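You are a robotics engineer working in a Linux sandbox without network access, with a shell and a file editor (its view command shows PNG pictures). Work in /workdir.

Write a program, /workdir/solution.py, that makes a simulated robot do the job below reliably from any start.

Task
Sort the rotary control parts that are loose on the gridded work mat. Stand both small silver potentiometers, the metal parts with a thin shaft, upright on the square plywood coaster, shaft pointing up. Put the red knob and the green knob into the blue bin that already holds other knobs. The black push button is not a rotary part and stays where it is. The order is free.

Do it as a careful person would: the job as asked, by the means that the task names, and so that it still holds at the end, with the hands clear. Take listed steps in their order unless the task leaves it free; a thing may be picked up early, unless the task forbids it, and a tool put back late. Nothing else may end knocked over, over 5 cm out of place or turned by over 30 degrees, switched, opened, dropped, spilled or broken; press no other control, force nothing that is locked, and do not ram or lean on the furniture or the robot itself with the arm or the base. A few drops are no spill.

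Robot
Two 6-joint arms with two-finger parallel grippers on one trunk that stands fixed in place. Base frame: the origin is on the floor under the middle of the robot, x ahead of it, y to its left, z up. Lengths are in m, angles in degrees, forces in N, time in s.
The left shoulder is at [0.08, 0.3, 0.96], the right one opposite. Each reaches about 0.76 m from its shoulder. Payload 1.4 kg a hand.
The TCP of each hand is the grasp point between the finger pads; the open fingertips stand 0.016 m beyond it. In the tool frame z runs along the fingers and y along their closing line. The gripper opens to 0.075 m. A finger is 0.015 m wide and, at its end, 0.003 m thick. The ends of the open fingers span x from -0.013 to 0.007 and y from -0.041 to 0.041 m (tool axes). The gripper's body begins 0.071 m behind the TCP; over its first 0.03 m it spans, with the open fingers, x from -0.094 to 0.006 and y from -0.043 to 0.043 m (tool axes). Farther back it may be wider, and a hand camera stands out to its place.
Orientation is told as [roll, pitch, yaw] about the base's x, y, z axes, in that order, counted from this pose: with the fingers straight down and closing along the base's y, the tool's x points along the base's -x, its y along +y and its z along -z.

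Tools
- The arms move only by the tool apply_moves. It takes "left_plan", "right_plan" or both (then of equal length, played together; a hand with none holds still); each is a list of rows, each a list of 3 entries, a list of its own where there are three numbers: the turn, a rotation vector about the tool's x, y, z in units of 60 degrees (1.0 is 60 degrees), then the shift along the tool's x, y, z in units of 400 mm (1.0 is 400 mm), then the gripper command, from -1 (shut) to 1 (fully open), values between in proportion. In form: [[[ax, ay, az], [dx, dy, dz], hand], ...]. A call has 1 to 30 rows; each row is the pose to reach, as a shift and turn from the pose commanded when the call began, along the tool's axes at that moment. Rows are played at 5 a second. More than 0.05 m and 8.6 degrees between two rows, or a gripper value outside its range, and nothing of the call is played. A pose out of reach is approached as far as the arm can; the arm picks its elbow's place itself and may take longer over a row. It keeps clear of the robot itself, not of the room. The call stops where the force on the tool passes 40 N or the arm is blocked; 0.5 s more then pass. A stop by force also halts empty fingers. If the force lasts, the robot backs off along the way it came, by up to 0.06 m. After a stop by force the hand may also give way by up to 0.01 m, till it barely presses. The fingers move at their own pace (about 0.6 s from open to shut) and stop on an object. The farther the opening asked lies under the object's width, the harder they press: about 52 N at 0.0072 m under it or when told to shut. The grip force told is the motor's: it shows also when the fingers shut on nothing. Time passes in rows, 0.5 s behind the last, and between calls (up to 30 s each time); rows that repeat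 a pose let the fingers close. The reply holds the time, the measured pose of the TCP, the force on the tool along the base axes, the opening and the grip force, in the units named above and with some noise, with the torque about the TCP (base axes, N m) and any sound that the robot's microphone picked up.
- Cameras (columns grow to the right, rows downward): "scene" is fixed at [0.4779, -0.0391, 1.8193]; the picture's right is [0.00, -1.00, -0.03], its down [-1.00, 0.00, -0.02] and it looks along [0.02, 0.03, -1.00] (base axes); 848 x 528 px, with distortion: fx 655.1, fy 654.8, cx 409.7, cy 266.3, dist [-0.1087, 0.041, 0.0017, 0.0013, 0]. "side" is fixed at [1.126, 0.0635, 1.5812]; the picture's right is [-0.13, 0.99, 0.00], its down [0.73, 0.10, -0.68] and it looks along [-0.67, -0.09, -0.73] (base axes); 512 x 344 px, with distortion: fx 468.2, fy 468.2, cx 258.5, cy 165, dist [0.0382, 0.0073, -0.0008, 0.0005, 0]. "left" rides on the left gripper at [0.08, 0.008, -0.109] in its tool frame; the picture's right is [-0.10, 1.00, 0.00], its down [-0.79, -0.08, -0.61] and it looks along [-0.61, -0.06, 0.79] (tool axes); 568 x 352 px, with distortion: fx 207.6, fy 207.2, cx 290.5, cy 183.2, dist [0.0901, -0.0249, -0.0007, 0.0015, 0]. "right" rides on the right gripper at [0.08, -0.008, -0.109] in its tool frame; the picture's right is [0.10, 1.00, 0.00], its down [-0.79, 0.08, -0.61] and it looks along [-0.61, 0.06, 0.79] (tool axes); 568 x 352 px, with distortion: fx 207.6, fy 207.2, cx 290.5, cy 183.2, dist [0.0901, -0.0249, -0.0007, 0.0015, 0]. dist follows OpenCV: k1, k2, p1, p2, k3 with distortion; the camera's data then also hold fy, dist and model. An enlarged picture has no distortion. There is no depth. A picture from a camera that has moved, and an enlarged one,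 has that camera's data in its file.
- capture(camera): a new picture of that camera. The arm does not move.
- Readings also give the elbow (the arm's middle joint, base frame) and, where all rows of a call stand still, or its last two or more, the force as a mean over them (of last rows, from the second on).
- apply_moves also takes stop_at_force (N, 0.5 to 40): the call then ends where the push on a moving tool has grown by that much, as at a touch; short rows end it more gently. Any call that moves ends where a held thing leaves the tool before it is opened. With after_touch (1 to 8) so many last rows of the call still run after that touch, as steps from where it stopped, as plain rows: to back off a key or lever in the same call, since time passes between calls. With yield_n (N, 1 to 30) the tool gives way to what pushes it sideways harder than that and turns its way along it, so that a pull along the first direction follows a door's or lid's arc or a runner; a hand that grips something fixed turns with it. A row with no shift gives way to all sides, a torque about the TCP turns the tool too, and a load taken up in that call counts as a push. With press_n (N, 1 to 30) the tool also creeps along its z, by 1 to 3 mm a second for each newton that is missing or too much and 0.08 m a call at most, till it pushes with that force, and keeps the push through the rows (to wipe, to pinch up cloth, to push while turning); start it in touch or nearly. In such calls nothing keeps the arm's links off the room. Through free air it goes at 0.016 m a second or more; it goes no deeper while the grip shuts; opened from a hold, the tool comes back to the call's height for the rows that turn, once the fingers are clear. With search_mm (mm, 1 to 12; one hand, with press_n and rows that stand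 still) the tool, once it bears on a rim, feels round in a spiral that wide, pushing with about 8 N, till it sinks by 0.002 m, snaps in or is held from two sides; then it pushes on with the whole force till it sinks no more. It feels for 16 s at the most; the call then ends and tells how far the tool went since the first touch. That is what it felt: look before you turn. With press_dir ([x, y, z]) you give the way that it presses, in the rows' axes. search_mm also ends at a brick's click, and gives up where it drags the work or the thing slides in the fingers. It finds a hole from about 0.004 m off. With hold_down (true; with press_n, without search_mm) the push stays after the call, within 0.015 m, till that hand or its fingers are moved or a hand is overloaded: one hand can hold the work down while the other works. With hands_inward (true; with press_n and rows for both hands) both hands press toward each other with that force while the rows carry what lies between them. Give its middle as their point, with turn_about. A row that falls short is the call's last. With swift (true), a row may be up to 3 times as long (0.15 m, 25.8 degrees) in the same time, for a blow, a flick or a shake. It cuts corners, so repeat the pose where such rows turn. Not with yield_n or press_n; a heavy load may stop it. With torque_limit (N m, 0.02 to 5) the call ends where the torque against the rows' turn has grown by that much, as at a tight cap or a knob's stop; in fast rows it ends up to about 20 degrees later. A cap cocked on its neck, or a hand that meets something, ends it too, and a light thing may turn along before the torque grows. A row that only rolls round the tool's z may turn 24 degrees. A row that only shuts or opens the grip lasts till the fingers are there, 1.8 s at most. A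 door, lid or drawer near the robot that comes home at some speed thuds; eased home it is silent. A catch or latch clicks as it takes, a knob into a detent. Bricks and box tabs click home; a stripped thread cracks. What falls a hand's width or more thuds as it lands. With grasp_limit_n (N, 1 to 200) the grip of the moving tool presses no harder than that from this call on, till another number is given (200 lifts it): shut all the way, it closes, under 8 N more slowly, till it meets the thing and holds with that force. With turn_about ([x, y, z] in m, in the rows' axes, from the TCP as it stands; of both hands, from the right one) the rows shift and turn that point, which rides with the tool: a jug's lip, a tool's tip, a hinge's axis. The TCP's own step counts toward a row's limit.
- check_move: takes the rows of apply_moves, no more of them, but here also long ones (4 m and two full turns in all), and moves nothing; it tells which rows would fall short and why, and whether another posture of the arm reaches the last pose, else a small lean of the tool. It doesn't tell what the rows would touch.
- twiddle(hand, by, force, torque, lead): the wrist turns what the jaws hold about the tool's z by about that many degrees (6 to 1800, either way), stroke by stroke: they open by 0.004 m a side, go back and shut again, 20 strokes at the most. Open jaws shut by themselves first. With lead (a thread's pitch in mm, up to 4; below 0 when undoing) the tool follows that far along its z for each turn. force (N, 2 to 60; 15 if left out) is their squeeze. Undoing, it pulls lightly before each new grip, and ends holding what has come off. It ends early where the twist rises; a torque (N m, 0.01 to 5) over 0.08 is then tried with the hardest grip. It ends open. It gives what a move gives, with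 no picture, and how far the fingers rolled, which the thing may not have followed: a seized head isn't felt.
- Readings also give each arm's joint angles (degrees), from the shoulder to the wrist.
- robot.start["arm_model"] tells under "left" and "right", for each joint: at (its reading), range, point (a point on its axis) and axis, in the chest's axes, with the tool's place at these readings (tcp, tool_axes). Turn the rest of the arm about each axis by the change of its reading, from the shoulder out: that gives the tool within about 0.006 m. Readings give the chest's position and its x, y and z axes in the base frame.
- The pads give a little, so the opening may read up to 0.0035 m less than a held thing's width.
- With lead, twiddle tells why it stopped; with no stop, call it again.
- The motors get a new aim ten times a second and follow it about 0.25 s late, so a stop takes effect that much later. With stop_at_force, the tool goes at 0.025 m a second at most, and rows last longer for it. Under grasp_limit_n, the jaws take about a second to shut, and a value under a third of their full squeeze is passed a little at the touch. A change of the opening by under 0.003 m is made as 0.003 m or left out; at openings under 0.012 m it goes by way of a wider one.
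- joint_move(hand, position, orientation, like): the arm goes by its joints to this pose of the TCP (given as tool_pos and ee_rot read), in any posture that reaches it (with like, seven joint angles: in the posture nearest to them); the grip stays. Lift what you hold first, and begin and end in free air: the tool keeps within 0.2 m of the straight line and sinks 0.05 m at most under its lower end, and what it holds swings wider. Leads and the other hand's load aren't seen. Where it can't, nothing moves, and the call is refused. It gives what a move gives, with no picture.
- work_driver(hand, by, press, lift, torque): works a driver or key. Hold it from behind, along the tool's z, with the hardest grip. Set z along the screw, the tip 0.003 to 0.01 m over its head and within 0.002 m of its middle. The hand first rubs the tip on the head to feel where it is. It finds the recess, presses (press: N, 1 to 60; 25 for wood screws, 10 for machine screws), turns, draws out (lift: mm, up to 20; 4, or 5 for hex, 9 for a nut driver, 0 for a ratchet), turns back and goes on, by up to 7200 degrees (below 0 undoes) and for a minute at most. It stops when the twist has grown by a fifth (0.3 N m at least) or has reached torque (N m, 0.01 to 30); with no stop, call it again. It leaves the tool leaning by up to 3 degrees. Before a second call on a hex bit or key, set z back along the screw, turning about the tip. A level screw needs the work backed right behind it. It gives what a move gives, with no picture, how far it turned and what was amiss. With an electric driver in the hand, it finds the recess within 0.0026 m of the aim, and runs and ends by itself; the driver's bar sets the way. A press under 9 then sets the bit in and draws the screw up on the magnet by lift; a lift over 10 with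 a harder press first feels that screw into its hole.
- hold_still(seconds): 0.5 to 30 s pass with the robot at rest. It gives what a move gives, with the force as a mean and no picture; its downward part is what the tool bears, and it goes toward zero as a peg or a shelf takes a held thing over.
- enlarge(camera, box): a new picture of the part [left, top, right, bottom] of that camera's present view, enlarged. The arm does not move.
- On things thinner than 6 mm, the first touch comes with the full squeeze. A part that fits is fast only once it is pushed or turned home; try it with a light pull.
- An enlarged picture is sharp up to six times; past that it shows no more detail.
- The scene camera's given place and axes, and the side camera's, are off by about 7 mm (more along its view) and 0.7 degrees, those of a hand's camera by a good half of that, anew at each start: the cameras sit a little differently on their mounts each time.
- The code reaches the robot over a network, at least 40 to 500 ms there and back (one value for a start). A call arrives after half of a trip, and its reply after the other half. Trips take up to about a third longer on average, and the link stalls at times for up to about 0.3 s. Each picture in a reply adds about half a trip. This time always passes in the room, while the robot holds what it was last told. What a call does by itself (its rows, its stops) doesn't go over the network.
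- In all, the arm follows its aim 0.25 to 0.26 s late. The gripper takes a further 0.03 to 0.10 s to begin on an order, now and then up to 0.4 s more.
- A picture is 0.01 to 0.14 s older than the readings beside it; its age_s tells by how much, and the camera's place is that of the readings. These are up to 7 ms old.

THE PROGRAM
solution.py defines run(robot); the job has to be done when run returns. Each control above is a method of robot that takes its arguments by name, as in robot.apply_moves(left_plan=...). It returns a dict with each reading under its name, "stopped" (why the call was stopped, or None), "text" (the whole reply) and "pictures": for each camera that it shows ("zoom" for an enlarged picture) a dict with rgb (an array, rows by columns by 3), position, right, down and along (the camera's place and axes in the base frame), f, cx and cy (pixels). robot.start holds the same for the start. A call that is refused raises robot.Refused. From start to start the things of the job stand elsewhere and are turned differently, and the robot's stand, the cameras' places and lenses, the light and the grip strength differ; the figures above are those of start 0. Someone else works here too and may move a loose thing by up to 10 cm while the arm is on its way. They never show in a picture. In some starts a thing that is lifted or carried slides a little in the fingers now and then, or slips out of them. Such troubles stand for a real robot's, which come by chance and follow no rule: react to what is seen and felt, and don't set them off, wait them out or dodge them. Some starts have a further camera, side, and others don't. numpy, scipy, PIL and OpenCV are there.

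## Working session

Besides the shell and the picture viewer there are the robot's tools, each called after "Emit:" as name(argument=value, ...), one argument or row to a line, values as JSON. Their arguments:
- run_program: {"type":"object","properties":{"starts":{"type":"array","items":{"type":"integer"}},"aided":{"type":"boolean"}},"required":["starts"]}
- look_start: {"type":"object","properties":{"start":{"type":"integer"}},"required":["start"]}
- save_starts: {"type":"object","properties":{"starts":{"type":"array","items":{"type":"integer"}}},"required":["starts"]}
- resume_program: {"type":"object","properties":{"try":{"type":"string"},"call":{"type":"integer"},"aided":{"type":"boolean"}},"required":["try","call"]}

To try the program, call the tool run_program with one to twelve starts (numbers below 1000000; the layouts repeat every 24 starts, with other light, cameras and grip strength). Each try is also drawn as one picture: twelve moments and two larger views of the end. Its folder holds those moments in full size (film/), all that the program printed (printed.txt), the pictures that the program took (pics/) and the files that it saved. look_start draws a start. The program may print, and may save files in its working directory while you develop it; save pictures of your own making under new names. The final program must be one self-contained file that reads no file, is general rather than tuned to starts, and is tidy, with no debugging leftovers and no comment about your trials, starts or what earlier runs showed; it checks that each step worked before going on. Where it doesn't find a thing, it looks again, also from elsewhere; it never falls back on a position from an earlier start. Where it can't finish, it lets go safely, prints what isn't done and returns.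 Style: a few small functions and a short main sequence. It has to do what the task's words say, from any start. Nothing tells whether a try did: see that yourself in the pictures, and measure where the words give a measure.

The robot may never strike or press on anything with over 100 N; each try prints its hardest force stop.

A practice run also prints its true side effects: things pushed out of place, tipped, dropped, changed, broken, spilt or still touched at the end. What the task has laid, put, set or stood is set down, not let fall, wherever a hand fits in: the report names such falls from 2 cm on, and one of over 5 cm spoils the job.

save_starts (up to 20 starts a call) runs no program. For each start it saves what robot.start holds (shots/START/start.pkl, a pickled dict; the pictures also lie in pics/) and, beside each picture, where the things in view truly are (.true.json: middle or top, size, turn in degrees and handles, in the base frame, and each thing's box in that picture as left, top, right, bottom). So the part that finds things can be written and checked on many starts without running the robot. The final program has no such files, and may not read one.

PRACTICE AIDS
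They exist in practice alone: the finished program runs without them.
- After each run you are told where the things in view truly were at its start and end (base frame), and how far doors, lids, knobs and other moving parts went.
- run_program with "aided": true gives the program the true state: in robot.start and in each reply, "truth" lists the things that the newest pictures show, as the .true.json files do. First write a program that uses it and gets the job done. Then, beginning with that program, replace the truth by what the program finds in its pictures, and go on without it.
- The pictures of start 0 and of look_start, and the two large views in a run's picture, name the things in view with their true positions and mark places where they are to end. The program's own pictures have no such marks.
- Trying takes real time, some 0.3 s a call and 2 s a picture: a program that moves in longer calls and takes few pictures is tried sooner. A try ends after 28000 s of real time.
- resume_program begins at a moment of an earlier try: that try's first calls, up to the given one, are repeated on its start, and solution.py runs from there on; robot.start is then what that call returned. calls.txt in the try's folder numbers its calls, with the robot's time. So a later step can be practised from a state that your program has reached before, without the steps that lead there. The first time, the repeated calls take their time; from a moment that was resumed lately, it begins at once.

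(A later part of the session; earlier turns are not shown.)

View /workdir/viz/z.png

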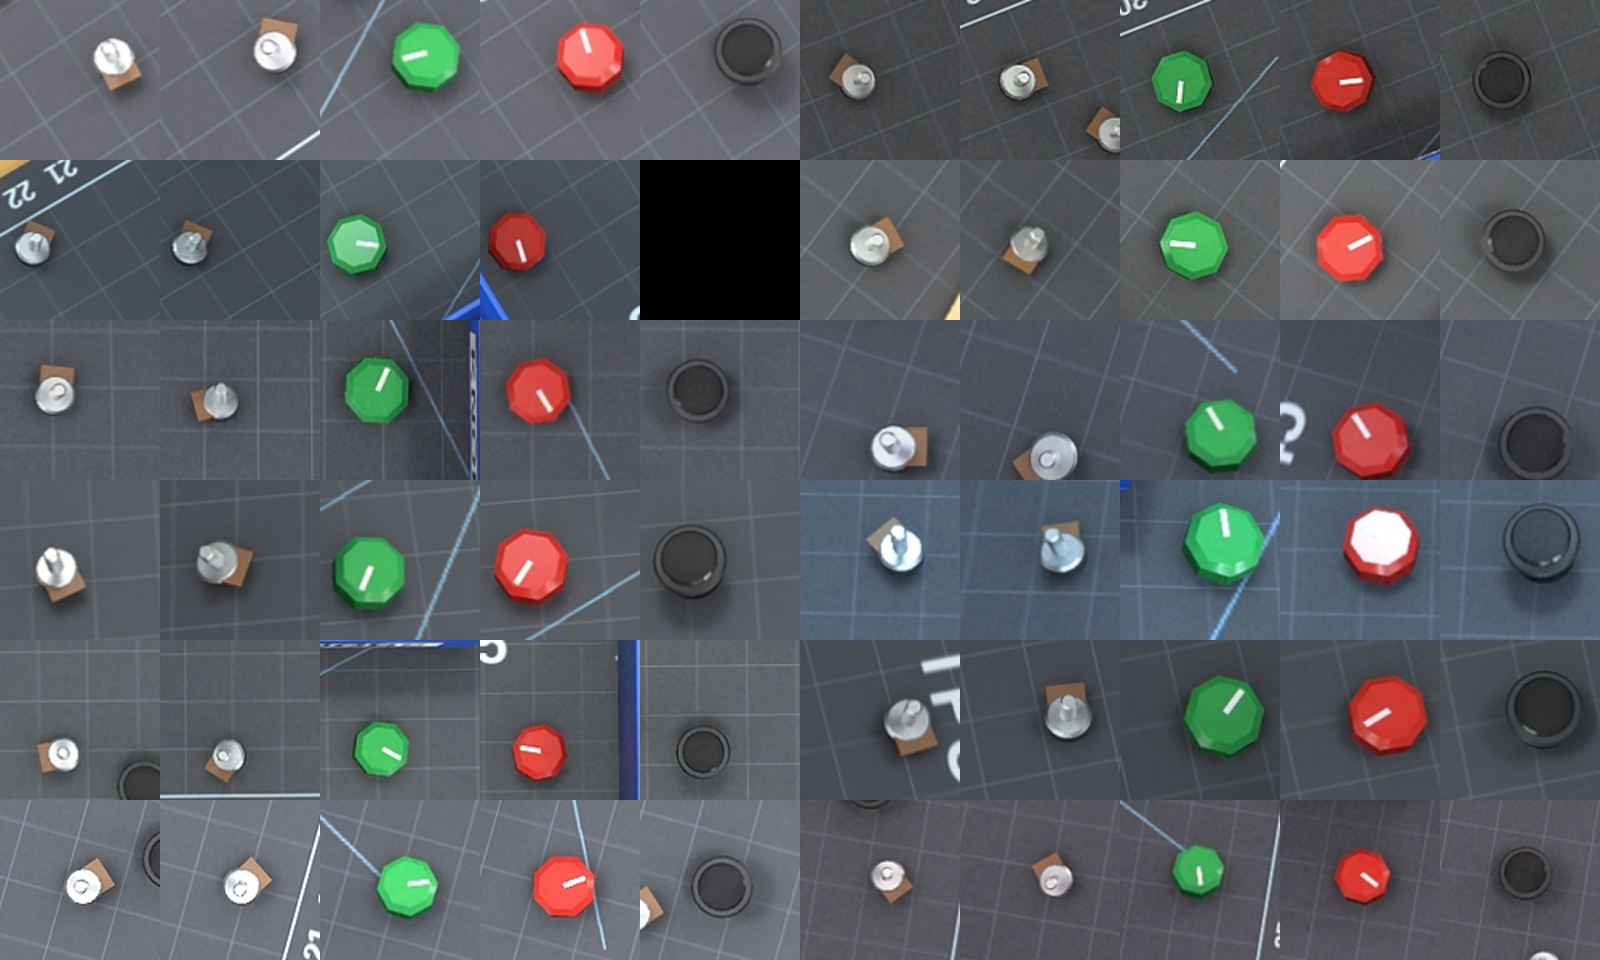

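```bash
cd /workdir; ls; echo ------; cat base.py; echo ------; cat kin.py; echo ------; cat grid.py
```

```text
an1.py
base.py
g0.py
geo.py
grid.py
kin.py
mont.py
pics
plan0.py
reach.py
runs
shots
show.py
solution.py
start0
v1.py
v2.py
v3.py
viz
------
import numpy as np, cv2, pickle
from scipy.spatial.transform import Rotation as Rot
DOWN=np.diag([-1.,1,-1])
def rpy2R(r): return Rot.from_euler('xyz',r,degrees=True).as_matrix()@DOWN
def R2rpy(R): return Rot.from_matrix(R@DOWN).as_euler('xyz',degrees=True)
def att(yaw,tilt,roll=0): return rpy2R([0,-tilt,yaw])@Rot.from_euler('z',roll,degrees=True).as_matrix()
class Arm:
    def __init__(s,robot,h):
        s.robot=robot;s.h=h;s.r=robot.start;s.p,s.R=s.read();s.g=1.0
    def read(s): return np.array(s.r[s.h+'_tool_pos']),rpy2R(s.r[s.h+'_ee_rot'])
    def jm(s,p,R):
        s.r=s.robot.joint_move(hand=s.h,position=list(map(float,p)),orientation=list(map(float,R2rpy(R))));s.p=np.array(p,float);s.R=R;return s.r
    def go(s,p=None,R=None,g=None,step=0.03,hold=1,**k):
        p=s.p if p is None else np.array(p,float);R=s.R if R is None else R
        if g is not None:s.g=g
        rv=Rot.from_matrix(s.R.T@R).as_rotvec(degrees=True);d=s.R.T@(p-s.p)
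        n=int(max(1,np.ceil(np.linalg.norm(d)/step),np.ceil(np.linalg.norm(rv)/7)))
        rows=[[list(map(float,rv/60*min(i,n)/n)),list(map(float,d/.4*min(i,n)/n)),s.g] for i in range(1,n+1+hold)]
        s.r=s.robot.apply_moves(**{s.h+'_plan':rows},**k);s.p=p;s.R=R;return s.r
    def show(s,tag=''):
        p,R=s.read();r=s.r;h=s.h
        print(tag,'t',r['t'],'cmd',s.p.round(4),'err mm',((p-s.p)*1e3).round(1),'rot',Rot.from_matrix(R@s.R.T).as_rotvec(degrees=True).round(1),'F',r[h+'_contact_force'],'w',r[h+'_gripper_width'],'q',r[h+'_joint angles'],r['stopped'] or '')
def proj(c,P):
    q=(np.atleast_2d(P)-c['position'])@np.array([c['right'],c['down'],c['along']]).T
    x=q[:,:2]/q[:,2:]
    if 'dist' in c:
        k1,k2,p1,p2,k3=c['dist'];r2=(x**2).sum(1,keepdims=True);X,Y=x[:,:1],x[:,1:]
        x=x*(1+k1*r2+k2*r2**2+k3*r2**3)+np.hstack([2*p1*X*Y+p2*(r2+2*X*X),p1*(r2+2*Y*Y)+2*p2*X*Y])
    return x*[c['f'],c.get('fy',c['f'])]+[c['cx'],c['cy']]
------
from base import *
class Kin:
    def __init__(s,start,h):
        m=start['arm_model'][h];k=[0,1,3,4,5,6];s.k=k
        s.at=np.array(m['at'])[k];s.pt=np.array(m['point'])[k]+start['chest position'];s.ax=np.array(m['axis'])[k];s.ax/=np.linalg.norm(s.ax,axis=1,keepdims=True)
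        s.tcp=np.array(m['tcp'])+start['chest position'];s.R=Rot.from_matrix(np.array(m['tool_axes']).T).as_matrix()
    def fk(s,q):
        p=s.tcp.copy();R=s.R
        for j in range(5,-1,-1):
            M=Rot.from_rotvec(s.ax[j]*(q[j]-s.at[j]),degrees=True).as_matrix();p=s.pt[j]+M@(p-s.pt[j]);R=M@R
        return p,R
    def ik(s,p,R,q0):
        from scipy.optimize import least_squares
        def f(q):
            a,B=s.fk(q);return np.r_[(a-p)*1e3,Rot.from_matrix(B@R.T).as_rotvec()*200]
        return least_squares(f,q0).x
------
from base import *
from scipy import ndimage as ndi
from scipy.optimize import least_squares
MAT_Z=.813;PITCH=np.array([.0248,.0249])
def axes(c): return np.array([c['right'],c['down'],c['along']])
def rays(c,uv):
    K=np.array([[c['f'],0,c['cx']],[0,c.get('fy',c['f']),c['cy']],[0,0,1]])
    x=cv2.undistortPointsIter(np.asarray(uv,np.float64).reshape(-1,1,2),K,np.array(c.get('dist',np.zeros(5)),float),None,None,(3,20,1e-9)).reshape(-1,2)
    return np.c_[x,np.ones(len(x))]@axes(c)
def ridges(c,n=24):
    rgb=c['rgb'].astype(np.float32)
    g=np.log(rgb.mean(2)+10)
    y,x=np.mgrid[-12:13,-12:13];resp=[]
    for a in np.arange(n)*np.pi/n:
        s,t=x*np.cos(a)+y*np.sin(a),-x*np.sin(a)+y*np.cos(a)
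        w=np.exp(-s*s/(2*1.3**2)-t*t/(2*5**2));k=w*(1-s*s/1.3**2);k-=w*k.sum()/w.sum()
        resp.append(cv2.filter2D(g,-1,(k/np.abs(k).sum()*2).astype(np.float32)))
    resp=np.array(resp);best=resp.max(0);idx=resp.argmax(0)
    sm=cv2.GaussianBlur(rgb,(0,0),1.5)
    edge=ndi.gaussian_gradient_magnitude(g,1.2)>.045
    bad=ndi.maximum_filter(edge|((sm.max(2)-sm.min(2))>.38*sm.max(2)),9)
    bad[:5]=bad[-5:]=True;bad[:,:5]=bad[:,-5:]=True
    v,u=np.nonzero(~bad&(best>.01));i=idx[v,u];m=best[v,u]
    a,b=resp[(i-1)%n,v,u],resp[(i+1)%n,v,u]
    ang=(i+.5*(a-b)/(a+b-2*m-1e-9))*np.pi/n;nx,ny=np.cos(ang),np.sin(ang)
    a,b=[ndi.map_coordinates(best,[v+s*ny,u+s*nx],order=1) for s in(-1,1)]
    t=.5*(a-b)/(a+b-2*m-1e-9);ok=(m>a)&(m>=b)
    return np.c_[u+t*nx,v+t*ny][ok],np.c_[-ny,nx][ok],m[ok]
def fit_grid(c,dbg=None):
    uv,tg,m=ridges(c);d=rays(c,uv);e=rays(c,uv+tg)-d
    h=c['position'][2]-MAT_Z
    X=d[:,:2]*h/np.maximum(-d[:,2:],1e-6)
    hand=uv[:,1]>165+np.maximum(0,np.abs(uv[:,0]-283)-60)*.9
    ok=(np.linalg.norm(X,axis=1)<min(.25,5*h))&~hand
    ok&=m>np.percentile(m[ok],50)
    uv,tg,d,e,m=uv[ok],tg[ok],d[ok],e[ok],m[ok]
    nrm=np.cross(d,e);nrm/=np.linalg.norm(nrm,axis=1,keepdims=True);dn=d/np.linalg.norm(d,axis=1,keepdims=True)
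    def slant(w):
        M=Rot.from_rotvec(w).as_matrix()[:2]
        return (nrm@M.T)/np.sqrt(1-(dn@M.T)**2)
    w=np.zeros(3)
    for s in (.15,.08,.04,.03):
        def f(w):
            r=slant(w);return np.r_[r[np.arange(len(r)),np.abs(r).argmin(1)]/s,w/.1]
        w=least_squares(f,w,loss='arctan',max_nfev=10).x
    r=np.abs(slant(w));fam=1-r.argmin(1);ok=r.min(1)<.09
    uv,d,fam,nrm=uv[ok],d[ok],fam[ok],nrm[ok];N=np.arange(len(d))
    def flat(w):
        q=Rot.from_rotvec(w).apply(d);return q[N,fam]/-q[:,2]/PITCH[fam]
    best=(0,)
    hs=h+np.arange(-.02,.0201,.0005)
    for wx in (-.014,0,.014):
      for wy in (-.014,0,.014):
        w1=w+[wx,wy,0];Z=np.exp(2j*np.pi*hs[:,None]*flat(w1));S=np.array([Z[:,fam==k].sum(1) for k in(0,1)])
        sc=np.abs(S).sum(0);i=sc.argmax()
        if sc[i]>best[0]:best=(sc[i],np.r_[w1,-np.angle(S[:,i])/(2*np.pi)*PITCH,hs[i]])
    v=best[1];w0=w
    q=Rot.from_rotvec(v[:3]).apply(d);u0=flat(v[:3])
    pix=c['f']*PITCH[fam]/(v[5]*np.linalg.norm(q,axis=1)/np.abs(q[:,2])*np.sqrt(1+(u0*PITCH[fam])**2))
    def f(v):
        u=flat(v[:3])*v[5]+v[3+fam]/PITCH[fam];return (u-np.round(u))*pix
    for s in (3,1.5,.8):
        R=least_squares(f,v,loss='arctan',f_scale=s,x_scale=[.01,.01,.01,.001,.001,.001],max_nfev=15);v=R.x
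    inl=np.abs(f(v))<.8
    if dbg is not None:
        for p,k,i in zip(uv,fam,inl):dbg[int(round(p[1])),int(round(p[0]))]=((0,255,0) if k else (255,255,0)) if i else (0,0,255)
    return v,w0,[int((inl&(fam==k)).sum()) for k in(0,1)],inl.mean()
if __name__=='__main__':
    import time
    np.set_printoptions(suppress=True,linewidth=200)
    ims=[]
    for st in (0,18,20,23):
        tr,log,S=pickle.load(open(f'runs/007_start{st}/log.pkl','rb'))
        m=np.array([x for x in tr if x['name']=='bin for knobs' and 'centre' in x][0]['centre'][:2])+[.08,.245]
        for j,l in enumerate([l for l in log if 'pic' in l]):
            c=l['pic'];im=c['rgb'][:,:,::-1].copy();t=time.time()
            v,w0,n,fr=fit_grid(c,im)
            dp=(v[3:5]+m+PITCH/2-c['position'][:2]+PITCH/2)%PITCH-PITCH/2
            if j%9 in(0,1,2,3,4,8):print(st,l['h'][0],f"{l['name']:9s}",'rot',np.degrees(v[:3]).round(2),'coarse',np.degrees(w0-v[:3]).round(1),'dp',(np.r_[dp,v[5]+MAT_Z-c['position'][2]]*1e3).round(1),n,round(fr,2),round(time.time()-t,1))
            if j in(1,8,17):ims.append(im)
    cv2.imwrite('viz/z.png',np.vstack([np.hstack(ims[i*3:i*3+3]) for i in range(4)]))
```

```bash
cd /workdir; cat plan0.py; echo ------; cat solution.py; ls runs; python -c "
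import pickle,json
s=pickle.load(open('shots/0/start.pkl','rb'))
print(s.keys())
print(json.dumps(s['arm_model'],default=str)[:3000])
print(s['text'][:1500])
"; cat shots/0/pics/000_scene.true.json | head -c 3000
```

```text
from base import *
import json
np.set_printoptions(suppress=True,linewidth=200)
MAT=.813
def block(x,y,z,step=.008):
    g=[np.linspace(a,b,int(np.ceil((b-a)/step))+1) for a,b in(x,y,z)]
    P=np.stack(np.meshgrid(*g,indexing='ij'),-1).reshape(-1,3)
    lo,hi=P.min(0),P.max(0)
    return P[((P==lo)|(P==hi)).sum(1)>=2]
def hand_points(w,sg):
    P=[]
    for z in np.r_[np.arange(.016,-.07,-.007)]:
        t=np.interp(z,[-.044,-.015,.016],[.025,.010,.003]);xb=np.interp(z,[-.05,-.035,.016],[-.094,-.058,-.007])
        for s in(-1,1):P+=[(x,s*(w/2+y),z) for x in(.007,(xb+.007)/2,xb) for y in(0,t)]
    cam=block((-.011,.011),(-.011,.011),(-.011,.011),.011)@Rot.from_euler('y',-37.7,degrees=True).as_matrix().T+[.089,.009*sg,-.121]
    return np.vstack([P,block((-.094,.007),(-.047,.047),(-.086,-.066),.01),block((-.075,-.013),(-.031,.031),(-.22,-.09),.02),block((-.015,.08),(0,.009*sg) if sg>0 else (-.009,0),(-.129,-.119),.01),cam])
def bend(p,R,sg):
    W=p+R@np.array([-.0437,0,-.1665]);d=W-[.06,.3*sg,.96];r=np.hypot(d[...,0],d[...,1]);z=R[...,:,2]
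    a=(z[...,0]*d[...,0]+z[...,1]*d[...,1])/r;n=np.hypot(a,z[...,2])
    return .5162-np.hypot(r-.02-.074*a/n,d[...,2]-.074*z[...,2]/n)
def sd_bin(P,b,slope=True):
    x,y,z=P[...,0]-b[0],P[...,1]-b[1],P[...,2]-MAT
    wall=np.abs(np.maximum(np.abs(x)-.0935,np.abs(y)-.0635))-.0015
    top=np.maximum(z-.09,(z-.043-(x+.092)*1.1)*.67) if slope else z-np.where(np.abs(y)-.0635>np.abs(x)-.0935,.09,np.where(x>0,.09,.043))
    top=np.where(x<-.092,np.minimum(top,z-.043),top) if slope else top
    return np.where((wall>0)&(top>0),np.hypot(wall,top),np.maximum(wall,top))
def sd_cyl(P,c,r,h):
    a=np.hypot(P[...,0]-c[0],P[...,1]-c[1])-r;b=P[...,2]-MAT-h
    return np.where((a>0)&(b>0),np.hypot(a,b),np.maximum(a,b))
def layout(i):
    th=[]
    for n in('scene','side','left','right'):
        th+=json.load(open(f'shots/{i}/pics/000_{n}.true.json'))['things']
        if i%24<16:th+=json.load(open(f'shots/{(i+24)%48 if i<48 else i%24}/pics/000_{n}.true.json'))['things']
    def get(name,f=lambda t:True):return [np.array(c) for c in dict.fromkeys(tuple(t['centre'][:2]) for t in th if t['name']==name and 'centre' in t and f(t))]
    b=np.array([t['top'][:2] for t in th if t['name']=='bin for knobs' and 'top' in t][0])
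    return dict(pots=get('potentiometer'),knobs=get('molded knob',lambda t:t['foot_top_z'][0]<.8145),inb=get('molded knob',lambda t:t['foot_top_z'][0]>.8145),bin=b,btn=b+[-.15,.18],co=get('plywood coaster')[0],coyaw=[t['yaw'] for t in th if t['name']=='plywood coaster'][0])
YT=[(y,t) for y in range(-60,61,5) for t in range(0,66,2)]
RS=np.array([att(y,t) for y,t in YT]);YT=np.array(YT)
def best(L,c,zlow,w,sg,skip,slope=True,margin=.004):
    corner=RS@[.007,0,.016];p=np.r_[c,MAT+zlow]-corner
    ok=np.nonzero(bend(p,RS,sg)>margin)[0]
    if not len(ok):return (-1,0,0)
    H=hand_points(w,sg);P=p[ok,None]+np.einsum('nij,mj->nmi',RS[ok],H)
    d=sd_bin(P,L['bin'],slope);d=np.minimum(d,np.where(H[:,2]<-.05,P[...,2]-MAT,1))
    for o,r,h in [(o,.009,.022) for o in L['pots']]+[(o,.014,.012) for o in L['knobs']]+[(o,.014,.015) for o in L['inb']]+[(L['btn'],.0135,.02)]:
        if not any(o is s for s in skip):d=np.minimum(d,sd_cyl(P,o,r,h))
    d=d.min(1);i=d.argmax();return (round(d[i]*1e3),*YT[ok[i]].tolist())
if __name__=='__main__':
  for i in range(5,24):
    L=layout(i);o=[]
    for k in L['knobs']:o.append(f"knob L{best(L,k,.002,.042,1,[k])} R{best(L,k,.002,.042,-1,[k])}")
    sg=-1 if L['bin'][1]<0 else 1
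    al=L['knobs']
    def bb(dx,z):return max(best(L,L['bin']+[dx,dy],z,.034,sg,al+(L['inb'] if dx<0 else [])) for dy in(-.02,0,.02))
    print(i,L['bin'],' | '.join(o),'floor',bb(0,.005),'+15',bb(0,.02),'top',bb(-.053,.017),'+15',bb(-.053,.032))
------
import numpy as np, cv2, pickle
from scipy.spatial.transform import Rotation as Rot
DOWN=np.diag([-1.,1,-1])
def rpy2R(r): return Rot.from_euler('xyz',r,degrees=True).as_matrix()@DOWN
def R2rpy(R): return Rot.from_matrix(R@DOWN).as_euler('xyz',degrees=True)
def att(yaw,tilt,roll=0): return rpy2R([0,-tilt,yaw])@Rot.from_euler('z',roll,degrees=True).as_matrix()
class Arm:
    def __init__(s,robot,h):
        s.robot=robot;s.h=h;s.r=robot.start;s.p,s.R=s.read();s.g=1.0
    def read(s): return np.array(s.r[s.h+'_tool_pos']),rpy2R(s.r[s.h+'_ee_rot'])
    def jm(s,p,R):
        s.r=s.robot.joint_move(hand=s.h,position=list(map(float,p)),orientation=list(map(float,R2rpy(R))));s.p=np.array(p,float);s.R=R;return s.r
    def go(s,p=None,R=None,g=None,step=0.03,hold=1,**k):
        p=s.p if p is None else np.array(p,float);R=s.R if R is None else R
        if g is not None:s.g=g
        rv=Rot.from_matrix(s.R.T@R).as_rotvec(degrees=True);d=s.R.T@(p-s.p)
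        n=int(max(1,np.ceil(np.linalg.norm(d)/step),np.ceil(np.linalg.norm(rv)/7)))
        rows=[[list(map(float,rv/60*min(i,n)/n)),list(map(float,d/.4*min(i,n)/n)),s.g] for i in range(1,n+1+hold)]
        s.r=s.robot.apply_moves(**{s.h+'_plan':rows},**k);s.p=p;s.R=R;return s.r
    def show(s,tag=''):
        p,R=s.read();r=s.r;h=s.h
        print(tag,'t',r['t'],'cmd',s.p.round(4),'err mm',((p-s.p)*1e3).round(1),'rot',Rot.from_matrix(R@s.R.T).as_rotvec(degrees=True).round(1),'F',r[h+'_contact_force'],'w',r[h+'_gripper_width'],'q',r[h+'_joint angles'],r['stopped'] or '')
def proj(c,P):
    q=(np.atleast_2d(P)-c['position'])@np.array([c['right'],c['down'],c['along']]).T
    x=q[:,:2]/q[:,2:]
    if 'dist' in c:
        k1,k2,p1,p2,k3=c['dist'];r2=(x**2).sum(1,keepdims=True);X,Y=x[:,:1],x[:,1:]
        x=x*(1+k1*r2+k2*r2**2+k3*r2**3)+np.hstack([2*p1*X*Y+p2*(r2+2*X*X),p1*(r2+2*Y*Y)+2*p2*X*Y])
    return x*[c['f'],c.get('fy',c['f'])]+[c['cx'],c['cy']]
def run(robot):
    tr=robot.start['truth'];tr=tr['things'] if isinstance(tr,dict) else tr
    D=dict(truth=tr,tiles=[]);A={}
    for h,sg in (('left',1),('right',-1)):
        a=A[h]=Arm(robot,h);a.jm([.30,.38*sg,.94],att(12*sg,10))
    sc=D['scene']=robot.capture(camera='scene')['pictures']['scene']
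    G=np.stack(np.meshgrid(np.arange(.48,.82,.02),np.arange(-.42,.5,.02),[.813]),-1).reshape(-1,3);uv=proj(sc,G)
    for x in (0,264,528):
        for y in (0,164,328):
            if ((uv>[x+20,y+15])&(uv<[x+300,y+185])).all(1).any():
                D['tiles'].append(robot.enlarge(camera='scene',box=[x,y,x+320,y+200])['pictures']['zoom'])
    for h,sg in (('left',1),('right',-1)):
        a=A[h];a.go([.47,.25*sg,.93],att(0,25));D[h]=[]
        for g in (1,-.8):
            a.go(g=g,hold=3)
            D[h].append(dict(read=a.read(),w=a.r[h+'_gripper_width'],fing=robot.enlarge(camera=h,box=[205,125,375,230])['pictures']['zoom']))
        D[h][-1]['pic']=robot.capture(camera=h)['pictures'][h]
    pickle.dump(D,open('log.pkl','wb'))
003_start0
004_start0
005_start0
006_start0
007_start0
007_start18
007_start20
007_start23
008_start50
008_start53
008_start54
008_start57
008_start58
008_start59
008_start62
008_start63
008_start67
008_start69
008_start70
008_start71
dict_keys(['stopped', 'text', 't', 'left_tool_pos', 'left_ee_rot', 'left_contact_force', 'left_torque', 'left_gripper_width', 'left_grip_force', 'left_joint angles', 'left_elbow', 'right_tool_pos', 'right_ee_rot', 'right_contact_force', 'right_torque', 'right_gripper_width', 'right_grip_force', 'right_joint angles', 'right_elbow', 'chest position', 'chest axes', 'pictures', 'arm_model'])
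{"left": {"at": [-0.24, 26.7, 0.0, 93.26, 59.94, 90.33, -0.28], "range": [[-148.0, 173.0], [-88.0, 118.0], [0.0, 0.0], [2.0, 175.0], [-88.0, 88.0], [2.0, 178.0], [-118.0, 118.0]], "point": [[0.06, 0.3, -0.0409], [0.08, 0.3001, 0.0], [0.08, 0.3001, 0.0], [0.1986, 0.3006, 0.2359], [0.4408, 0.3016, 0.1655], [0.4805, 0.3018, 0.0916], [0.441, 0.3018, 0.0562]], "axis": [[0.0, 0.0, -1.0], [-0.0042, 1.0, 0.0], [0.0, 0.0, 0.0], [-0.0042, 1.0, 0.0], [-0.0042, 1.0, 0.0], [1.0, 0.0042, 0.0018], [-0.0018, -0.0059, 1.0]], "slides": [false, false, false, false, false, false, false], "tcp": [0.3973, 0.3026, -0.0749], "tool_axes": [[-1.0, 0.0008, -0.0018], [0.0008, 1.0, 0.0059], [0.0018, 0.0059, -1.0]]}, "right": {"at": [-0.19, 26.82, 0.0, 93.27, 59.83, 89.87, -0.23], "range": [[-148.0, 173.0], [-88.0, 118.0], [0.0, 0.0], [2.0, 175.0], [-88.0, 88.0], [2.0, 178.0], [-118.0, 118.0]], "point": [[0.06, -0.3, -0.0409], [0.08, -0.3, 0.0], [0.08, -0.3, 0.0], [0.1991, -0.3004, 0.2356], [0.4412, -0.3013, 0.1647], [0.4808, -0.3014, 0.0907], [0.4413, -0.3012, 0.0554]], "axis": [[0.0, 0.0, 1.0], [0.0034, 1.0, 0.0], [0.0, 0.0, 0.0], [0.0034, 1.0, 0.0], [0.0034, 1.0, 0.0], [-1.0, 0.0034, -0.0014], [0.0014, 0.0023, -1.0]], "slides": [false, false, false, false, false, false, false], "tcp": [0.3975, -0.3009, -0.0757], "tool_axes": [[-1.0, -0.0006, -0.0014], [-0.0006, 1.0, 0.0023], [0.0014, 0.0023, -1.0]]}}
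t: 0.0
left_tool_pos: [0.3973, 0.3027, 0.885]
left_ee_rot: [0.3, -0.1, 0.0]
left_contact_force: [0.6, 0.3, 0.4]
left_torque: [-0.02, -0.01, 0.0]
left_gripper_width: 0.0752
left_grip_force: 0.0
left_joint angles: [-0.2, 26.7, 0.0, 93.3, 59.9, 90.3, -0.3]
left_elbow: [0.1992, 0.3009, 1.1962]
right_tool_pos: [0.3975, -0.301, 0.8843]
right_ee_rot: [0.1, -0.1, 0.0]
right_contact_force: [0.6, -0.4, -0.2]
right_torque: [-0.02, 0.0, 0.04]
right_gripper_width: 0.0752
right_grip_force: 0.1
right_joint angles: [-0.2, 26.8, 0.0, 93.3, 59.8, 89.9, -0.2]
right_elbow: [0.1991, -0.3001, 1.196]
chest position: [0.0001, 0.0, 0.9599]
chest axes: [[1.0, 0.0, 0.0], [0.0, 1.0, 0.0], [0.0, 0.0, 1.0]]
{"time_s": 0.0, "things": [{"name": "potentiometer", "centre": [0.555, 0.0, 0.824], "size": [0.017, 0.017, 0.022], "yaw": -115.0, "tilt": 0, "foot_top_z": [0.813, 0.835], "box": [398, 225, 411, 239]}, {"name": "plywood coaster", "centre": [0.62, 0.239, 0.815], "size": [0.09, 0.09, 0.005], "yaw": -132.0, "tilt": 0, "foot_top_z": [0.813, 0.818], "box": [210, 148, 291, 230]}, {"name": "potentiometer", "centre": [0.602, 0.151, 0.824], "size": [0.017, 0.017, 0.022], "yaw": 122.0, "tilt": 0, "foot_top_z": [0.813, 0.835], "box": [299, 191, 313, 206]}, {"name": "molded knob", "centre": [0.553, -0.275, 0.819], "size": [0.028, 0.028, 0.012], "yaw": -22.0, "tilt": 0, "foot_top_z": [0.813, 0.825], "box": [578, 224, 596, 241]}, {"name": "bin for knobs", "top": [0.705, -0.221, 0.816], "size": [0.11, 0.17], "yaw": -90.0}, {"name": "molded knob", "centre": [0.533, -0.174, 0.819], "size": [0.028, 0.028, 0.012], "yaw": -163.0, "tilt": 0, "foot_top_z": [0.813, 0.825], "box": [511, 237, 530, 254]}, {"name": "molded knob", "centre": [0.634, -0.255, 0.822], "size": [0.028, 0.028, 0.012], "yaw": -94.0, "tilt": 0, "foot_top_z":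 [0.816, 0.828], "box": [564, 169, 584, 188]}, {"name": "molded knob", "centre": [0.634, -0.217, 0.822], "size": [0.028, 0.028, 0.012], "yaw": -87.0, "tilt": 0, "foot_top_z": [0.816, 0.828], "box": [539, 169, 559, 188]}, {"name": "molded knob", "centre": [0.634, -0.18, 0.822], "size": [0.028, 0.028, 0.012], "yaw": -94.0, "tilt": 0, "foot_top_z": [0.816, 0.828], "box": [516, 168, 535, 188]}, {"name": "molded knob", "centre": [0.67, -0.253, 0.822], "size": [0.028, 0.028, 0.012], "yaw": -91.0, "tilt": 0, "foot_top_z": [0.816, 0.828], "box": [563, 145, 582, 165]}, {"name": "molded knob", "centre": [0.67, -0.217, 0.822], "size": [0.028, 0.028, 0.012], "yaw": -88.0, "tilt": 0, "foot_top_z": [0.816, 0.828], "box": [539, 145, 558, 164]}, {"name": "molded knob", "centre": [0.67, -0.18, 0.822], "size": [0.028, 0.028, 0.012], "yaw": -90.0, "tilt": 0, "foot_top_z": [0.816, 0.828], "box": [517, 145, 535, 164]}, {"name": "arcade button", "centre": [0.555, -0.041, 0.823], "size": [0.022, 0.022, 0.02], "yaw": -90.0, "tilt": 0, "foot_top_z": [0.813, 0.833], "box": [424, 221, 441, 239]}, {"name": "bin for knobs", "centre": [0.705, -0.221, 0.858], "size": [0.13, 0.19, 0.09], "yaw": -90.0, "tilt": 0, "foot_top_z": [0.813, 0.903], "box": [507, 52, 610, 195]}, {"name": "middle cabinet first drawer", "centre": [0.697, 0.4, 0.595], "handles": [[0.44, 0.4, 0.618]], "moves": "slides", "axis": [-1.0, 0.0, 0.0], "now": 0.0, "shut_open": [0.0, 0.383], "box": [221, 294, 228, 303]}]}
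```

View /workdir/start0/pics/000_scene.png

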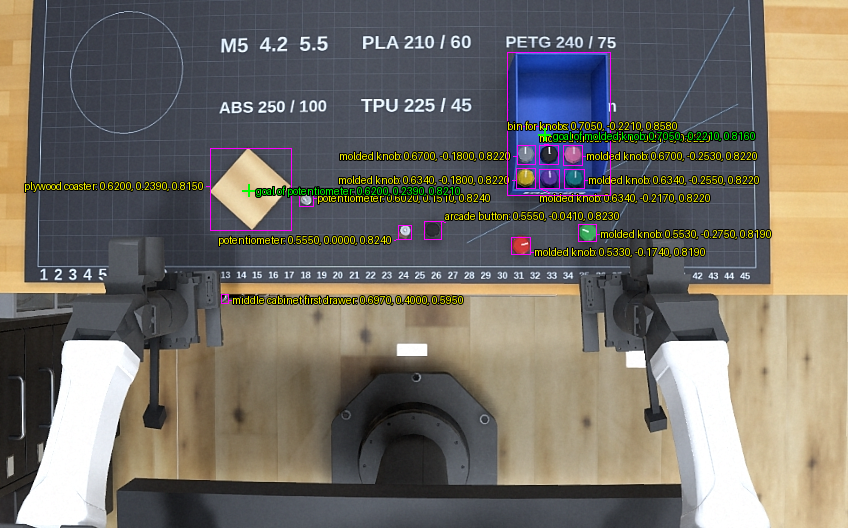

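```bash
cd /workdir; cat > v4.py <<'E'
from base import *
import sys
st=sys.argv[1]
D=pickle.load(open(f'runs/008_start{st}/log.pkl','rb'))
a=D['scene']['rgb'];t=D['tiles'][len(D['tiles'])//2]['rgb']
f=[x['fing']['rgb'] for x in D['left']]+[D['left'][1]['pic']['rgb']]
print([x.shape for x in f],len(D['tiles']),[x['w'] for x in D['left']])
top=np.hstack([a,t]);bot=np.hstack(f);bot=bot[:,:top.shape[1]]
cv2.imwrite('viz/z.png',np.vstack([top,bot])[:,:,::-1])
E
python v4.py 53
```

```text
[(351, 568, 3), (351, 568, 3), (352, 568, 3)] 6 [0.0749, 0.0078]Traceback (most recent call last):
  File "/workdir/v4.py", line 8, in <module>
    top=np.hstack([a,t]);bot=np.hstack(f);bot=bot[:,:top.shape[1]]
    return _nx.concatenate(arrs, 1, dtype=dtype, casting=casting)
           ~~~~~~~~~~~~~~~^^^^^^^^^^^^^^^^^^^^^^^^^^^^^^^^^^^^^^^
ValueError: all the input array dimensions except for the concatenation axis must match exactly, but along dimension 0, the array at index 0 has size 528 and the array at index 1 has size 527
```

View /workdir/viz/z.png

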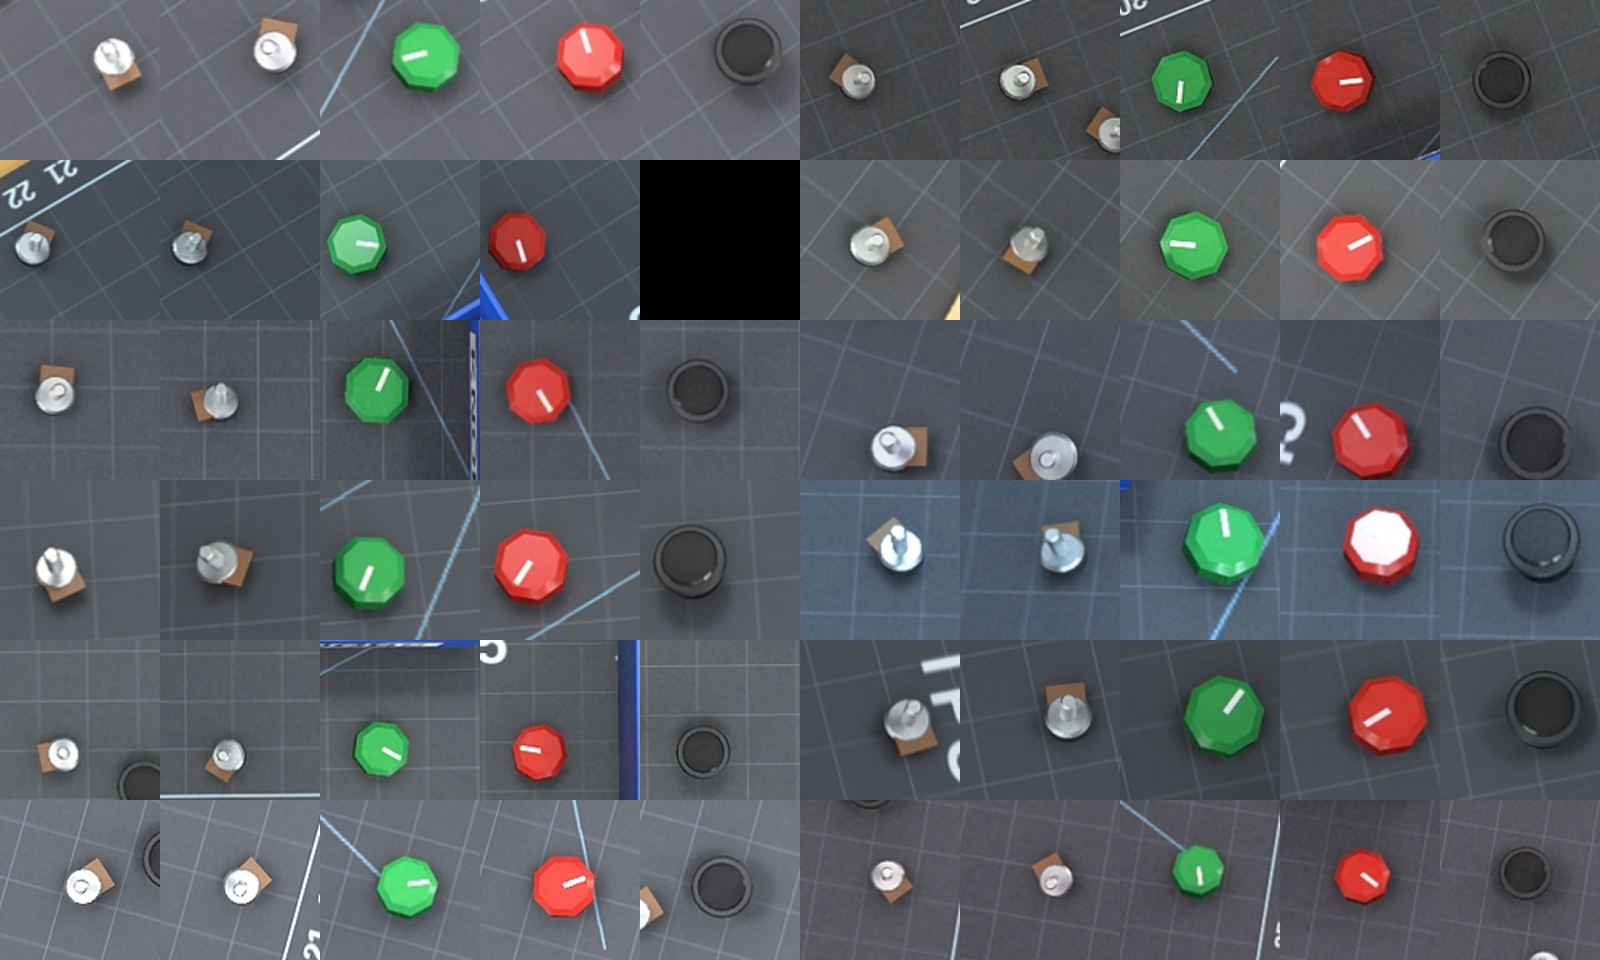

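```bash
cd /workdir; cat > mt.py <<'E'
import numpy as np, cv2
def mont(ims,cols,path='viz/z.png',scale=1,rgb=True):
    h=max(i.shape[0] for i in ims);w=max(i.shape[1] for i in ims);rows=-(-len(ims)//cols)
    M=np.zeros((rows*h,cols*w,3),np.uint8)
    for k,i in enumerate(ims):
        if i.ndim==2:i=np.dstack([i]*3)
        M[k//cols*h:k//cols*h+i.shape[0],k%cols*w:k%cols*w+i.shape[1]]=np.clip(i,0,255)
    if scale!=1:M=cv2.resize(M,None,fx=scale,fy=scale,interpolation=cv2.INTER_AREA if scale<1 else cv2.INTER_CUBIC)
    cv2.imwrite(path,M[:,:,::-1] if rgb else M)
E
python - <<'E'
from base import *
from mt import mont
ims=[]
for st in (53,62,69):
    D=pickle.load(open(f'runs/008_start{st}/log.pkl','rb'))
    ims+=[x['fing']['rgb'] for x in D['left']]+[D['left'][1]['pic']['rgb']]
mont(ims,3)
E
```

```text
(no output)
```

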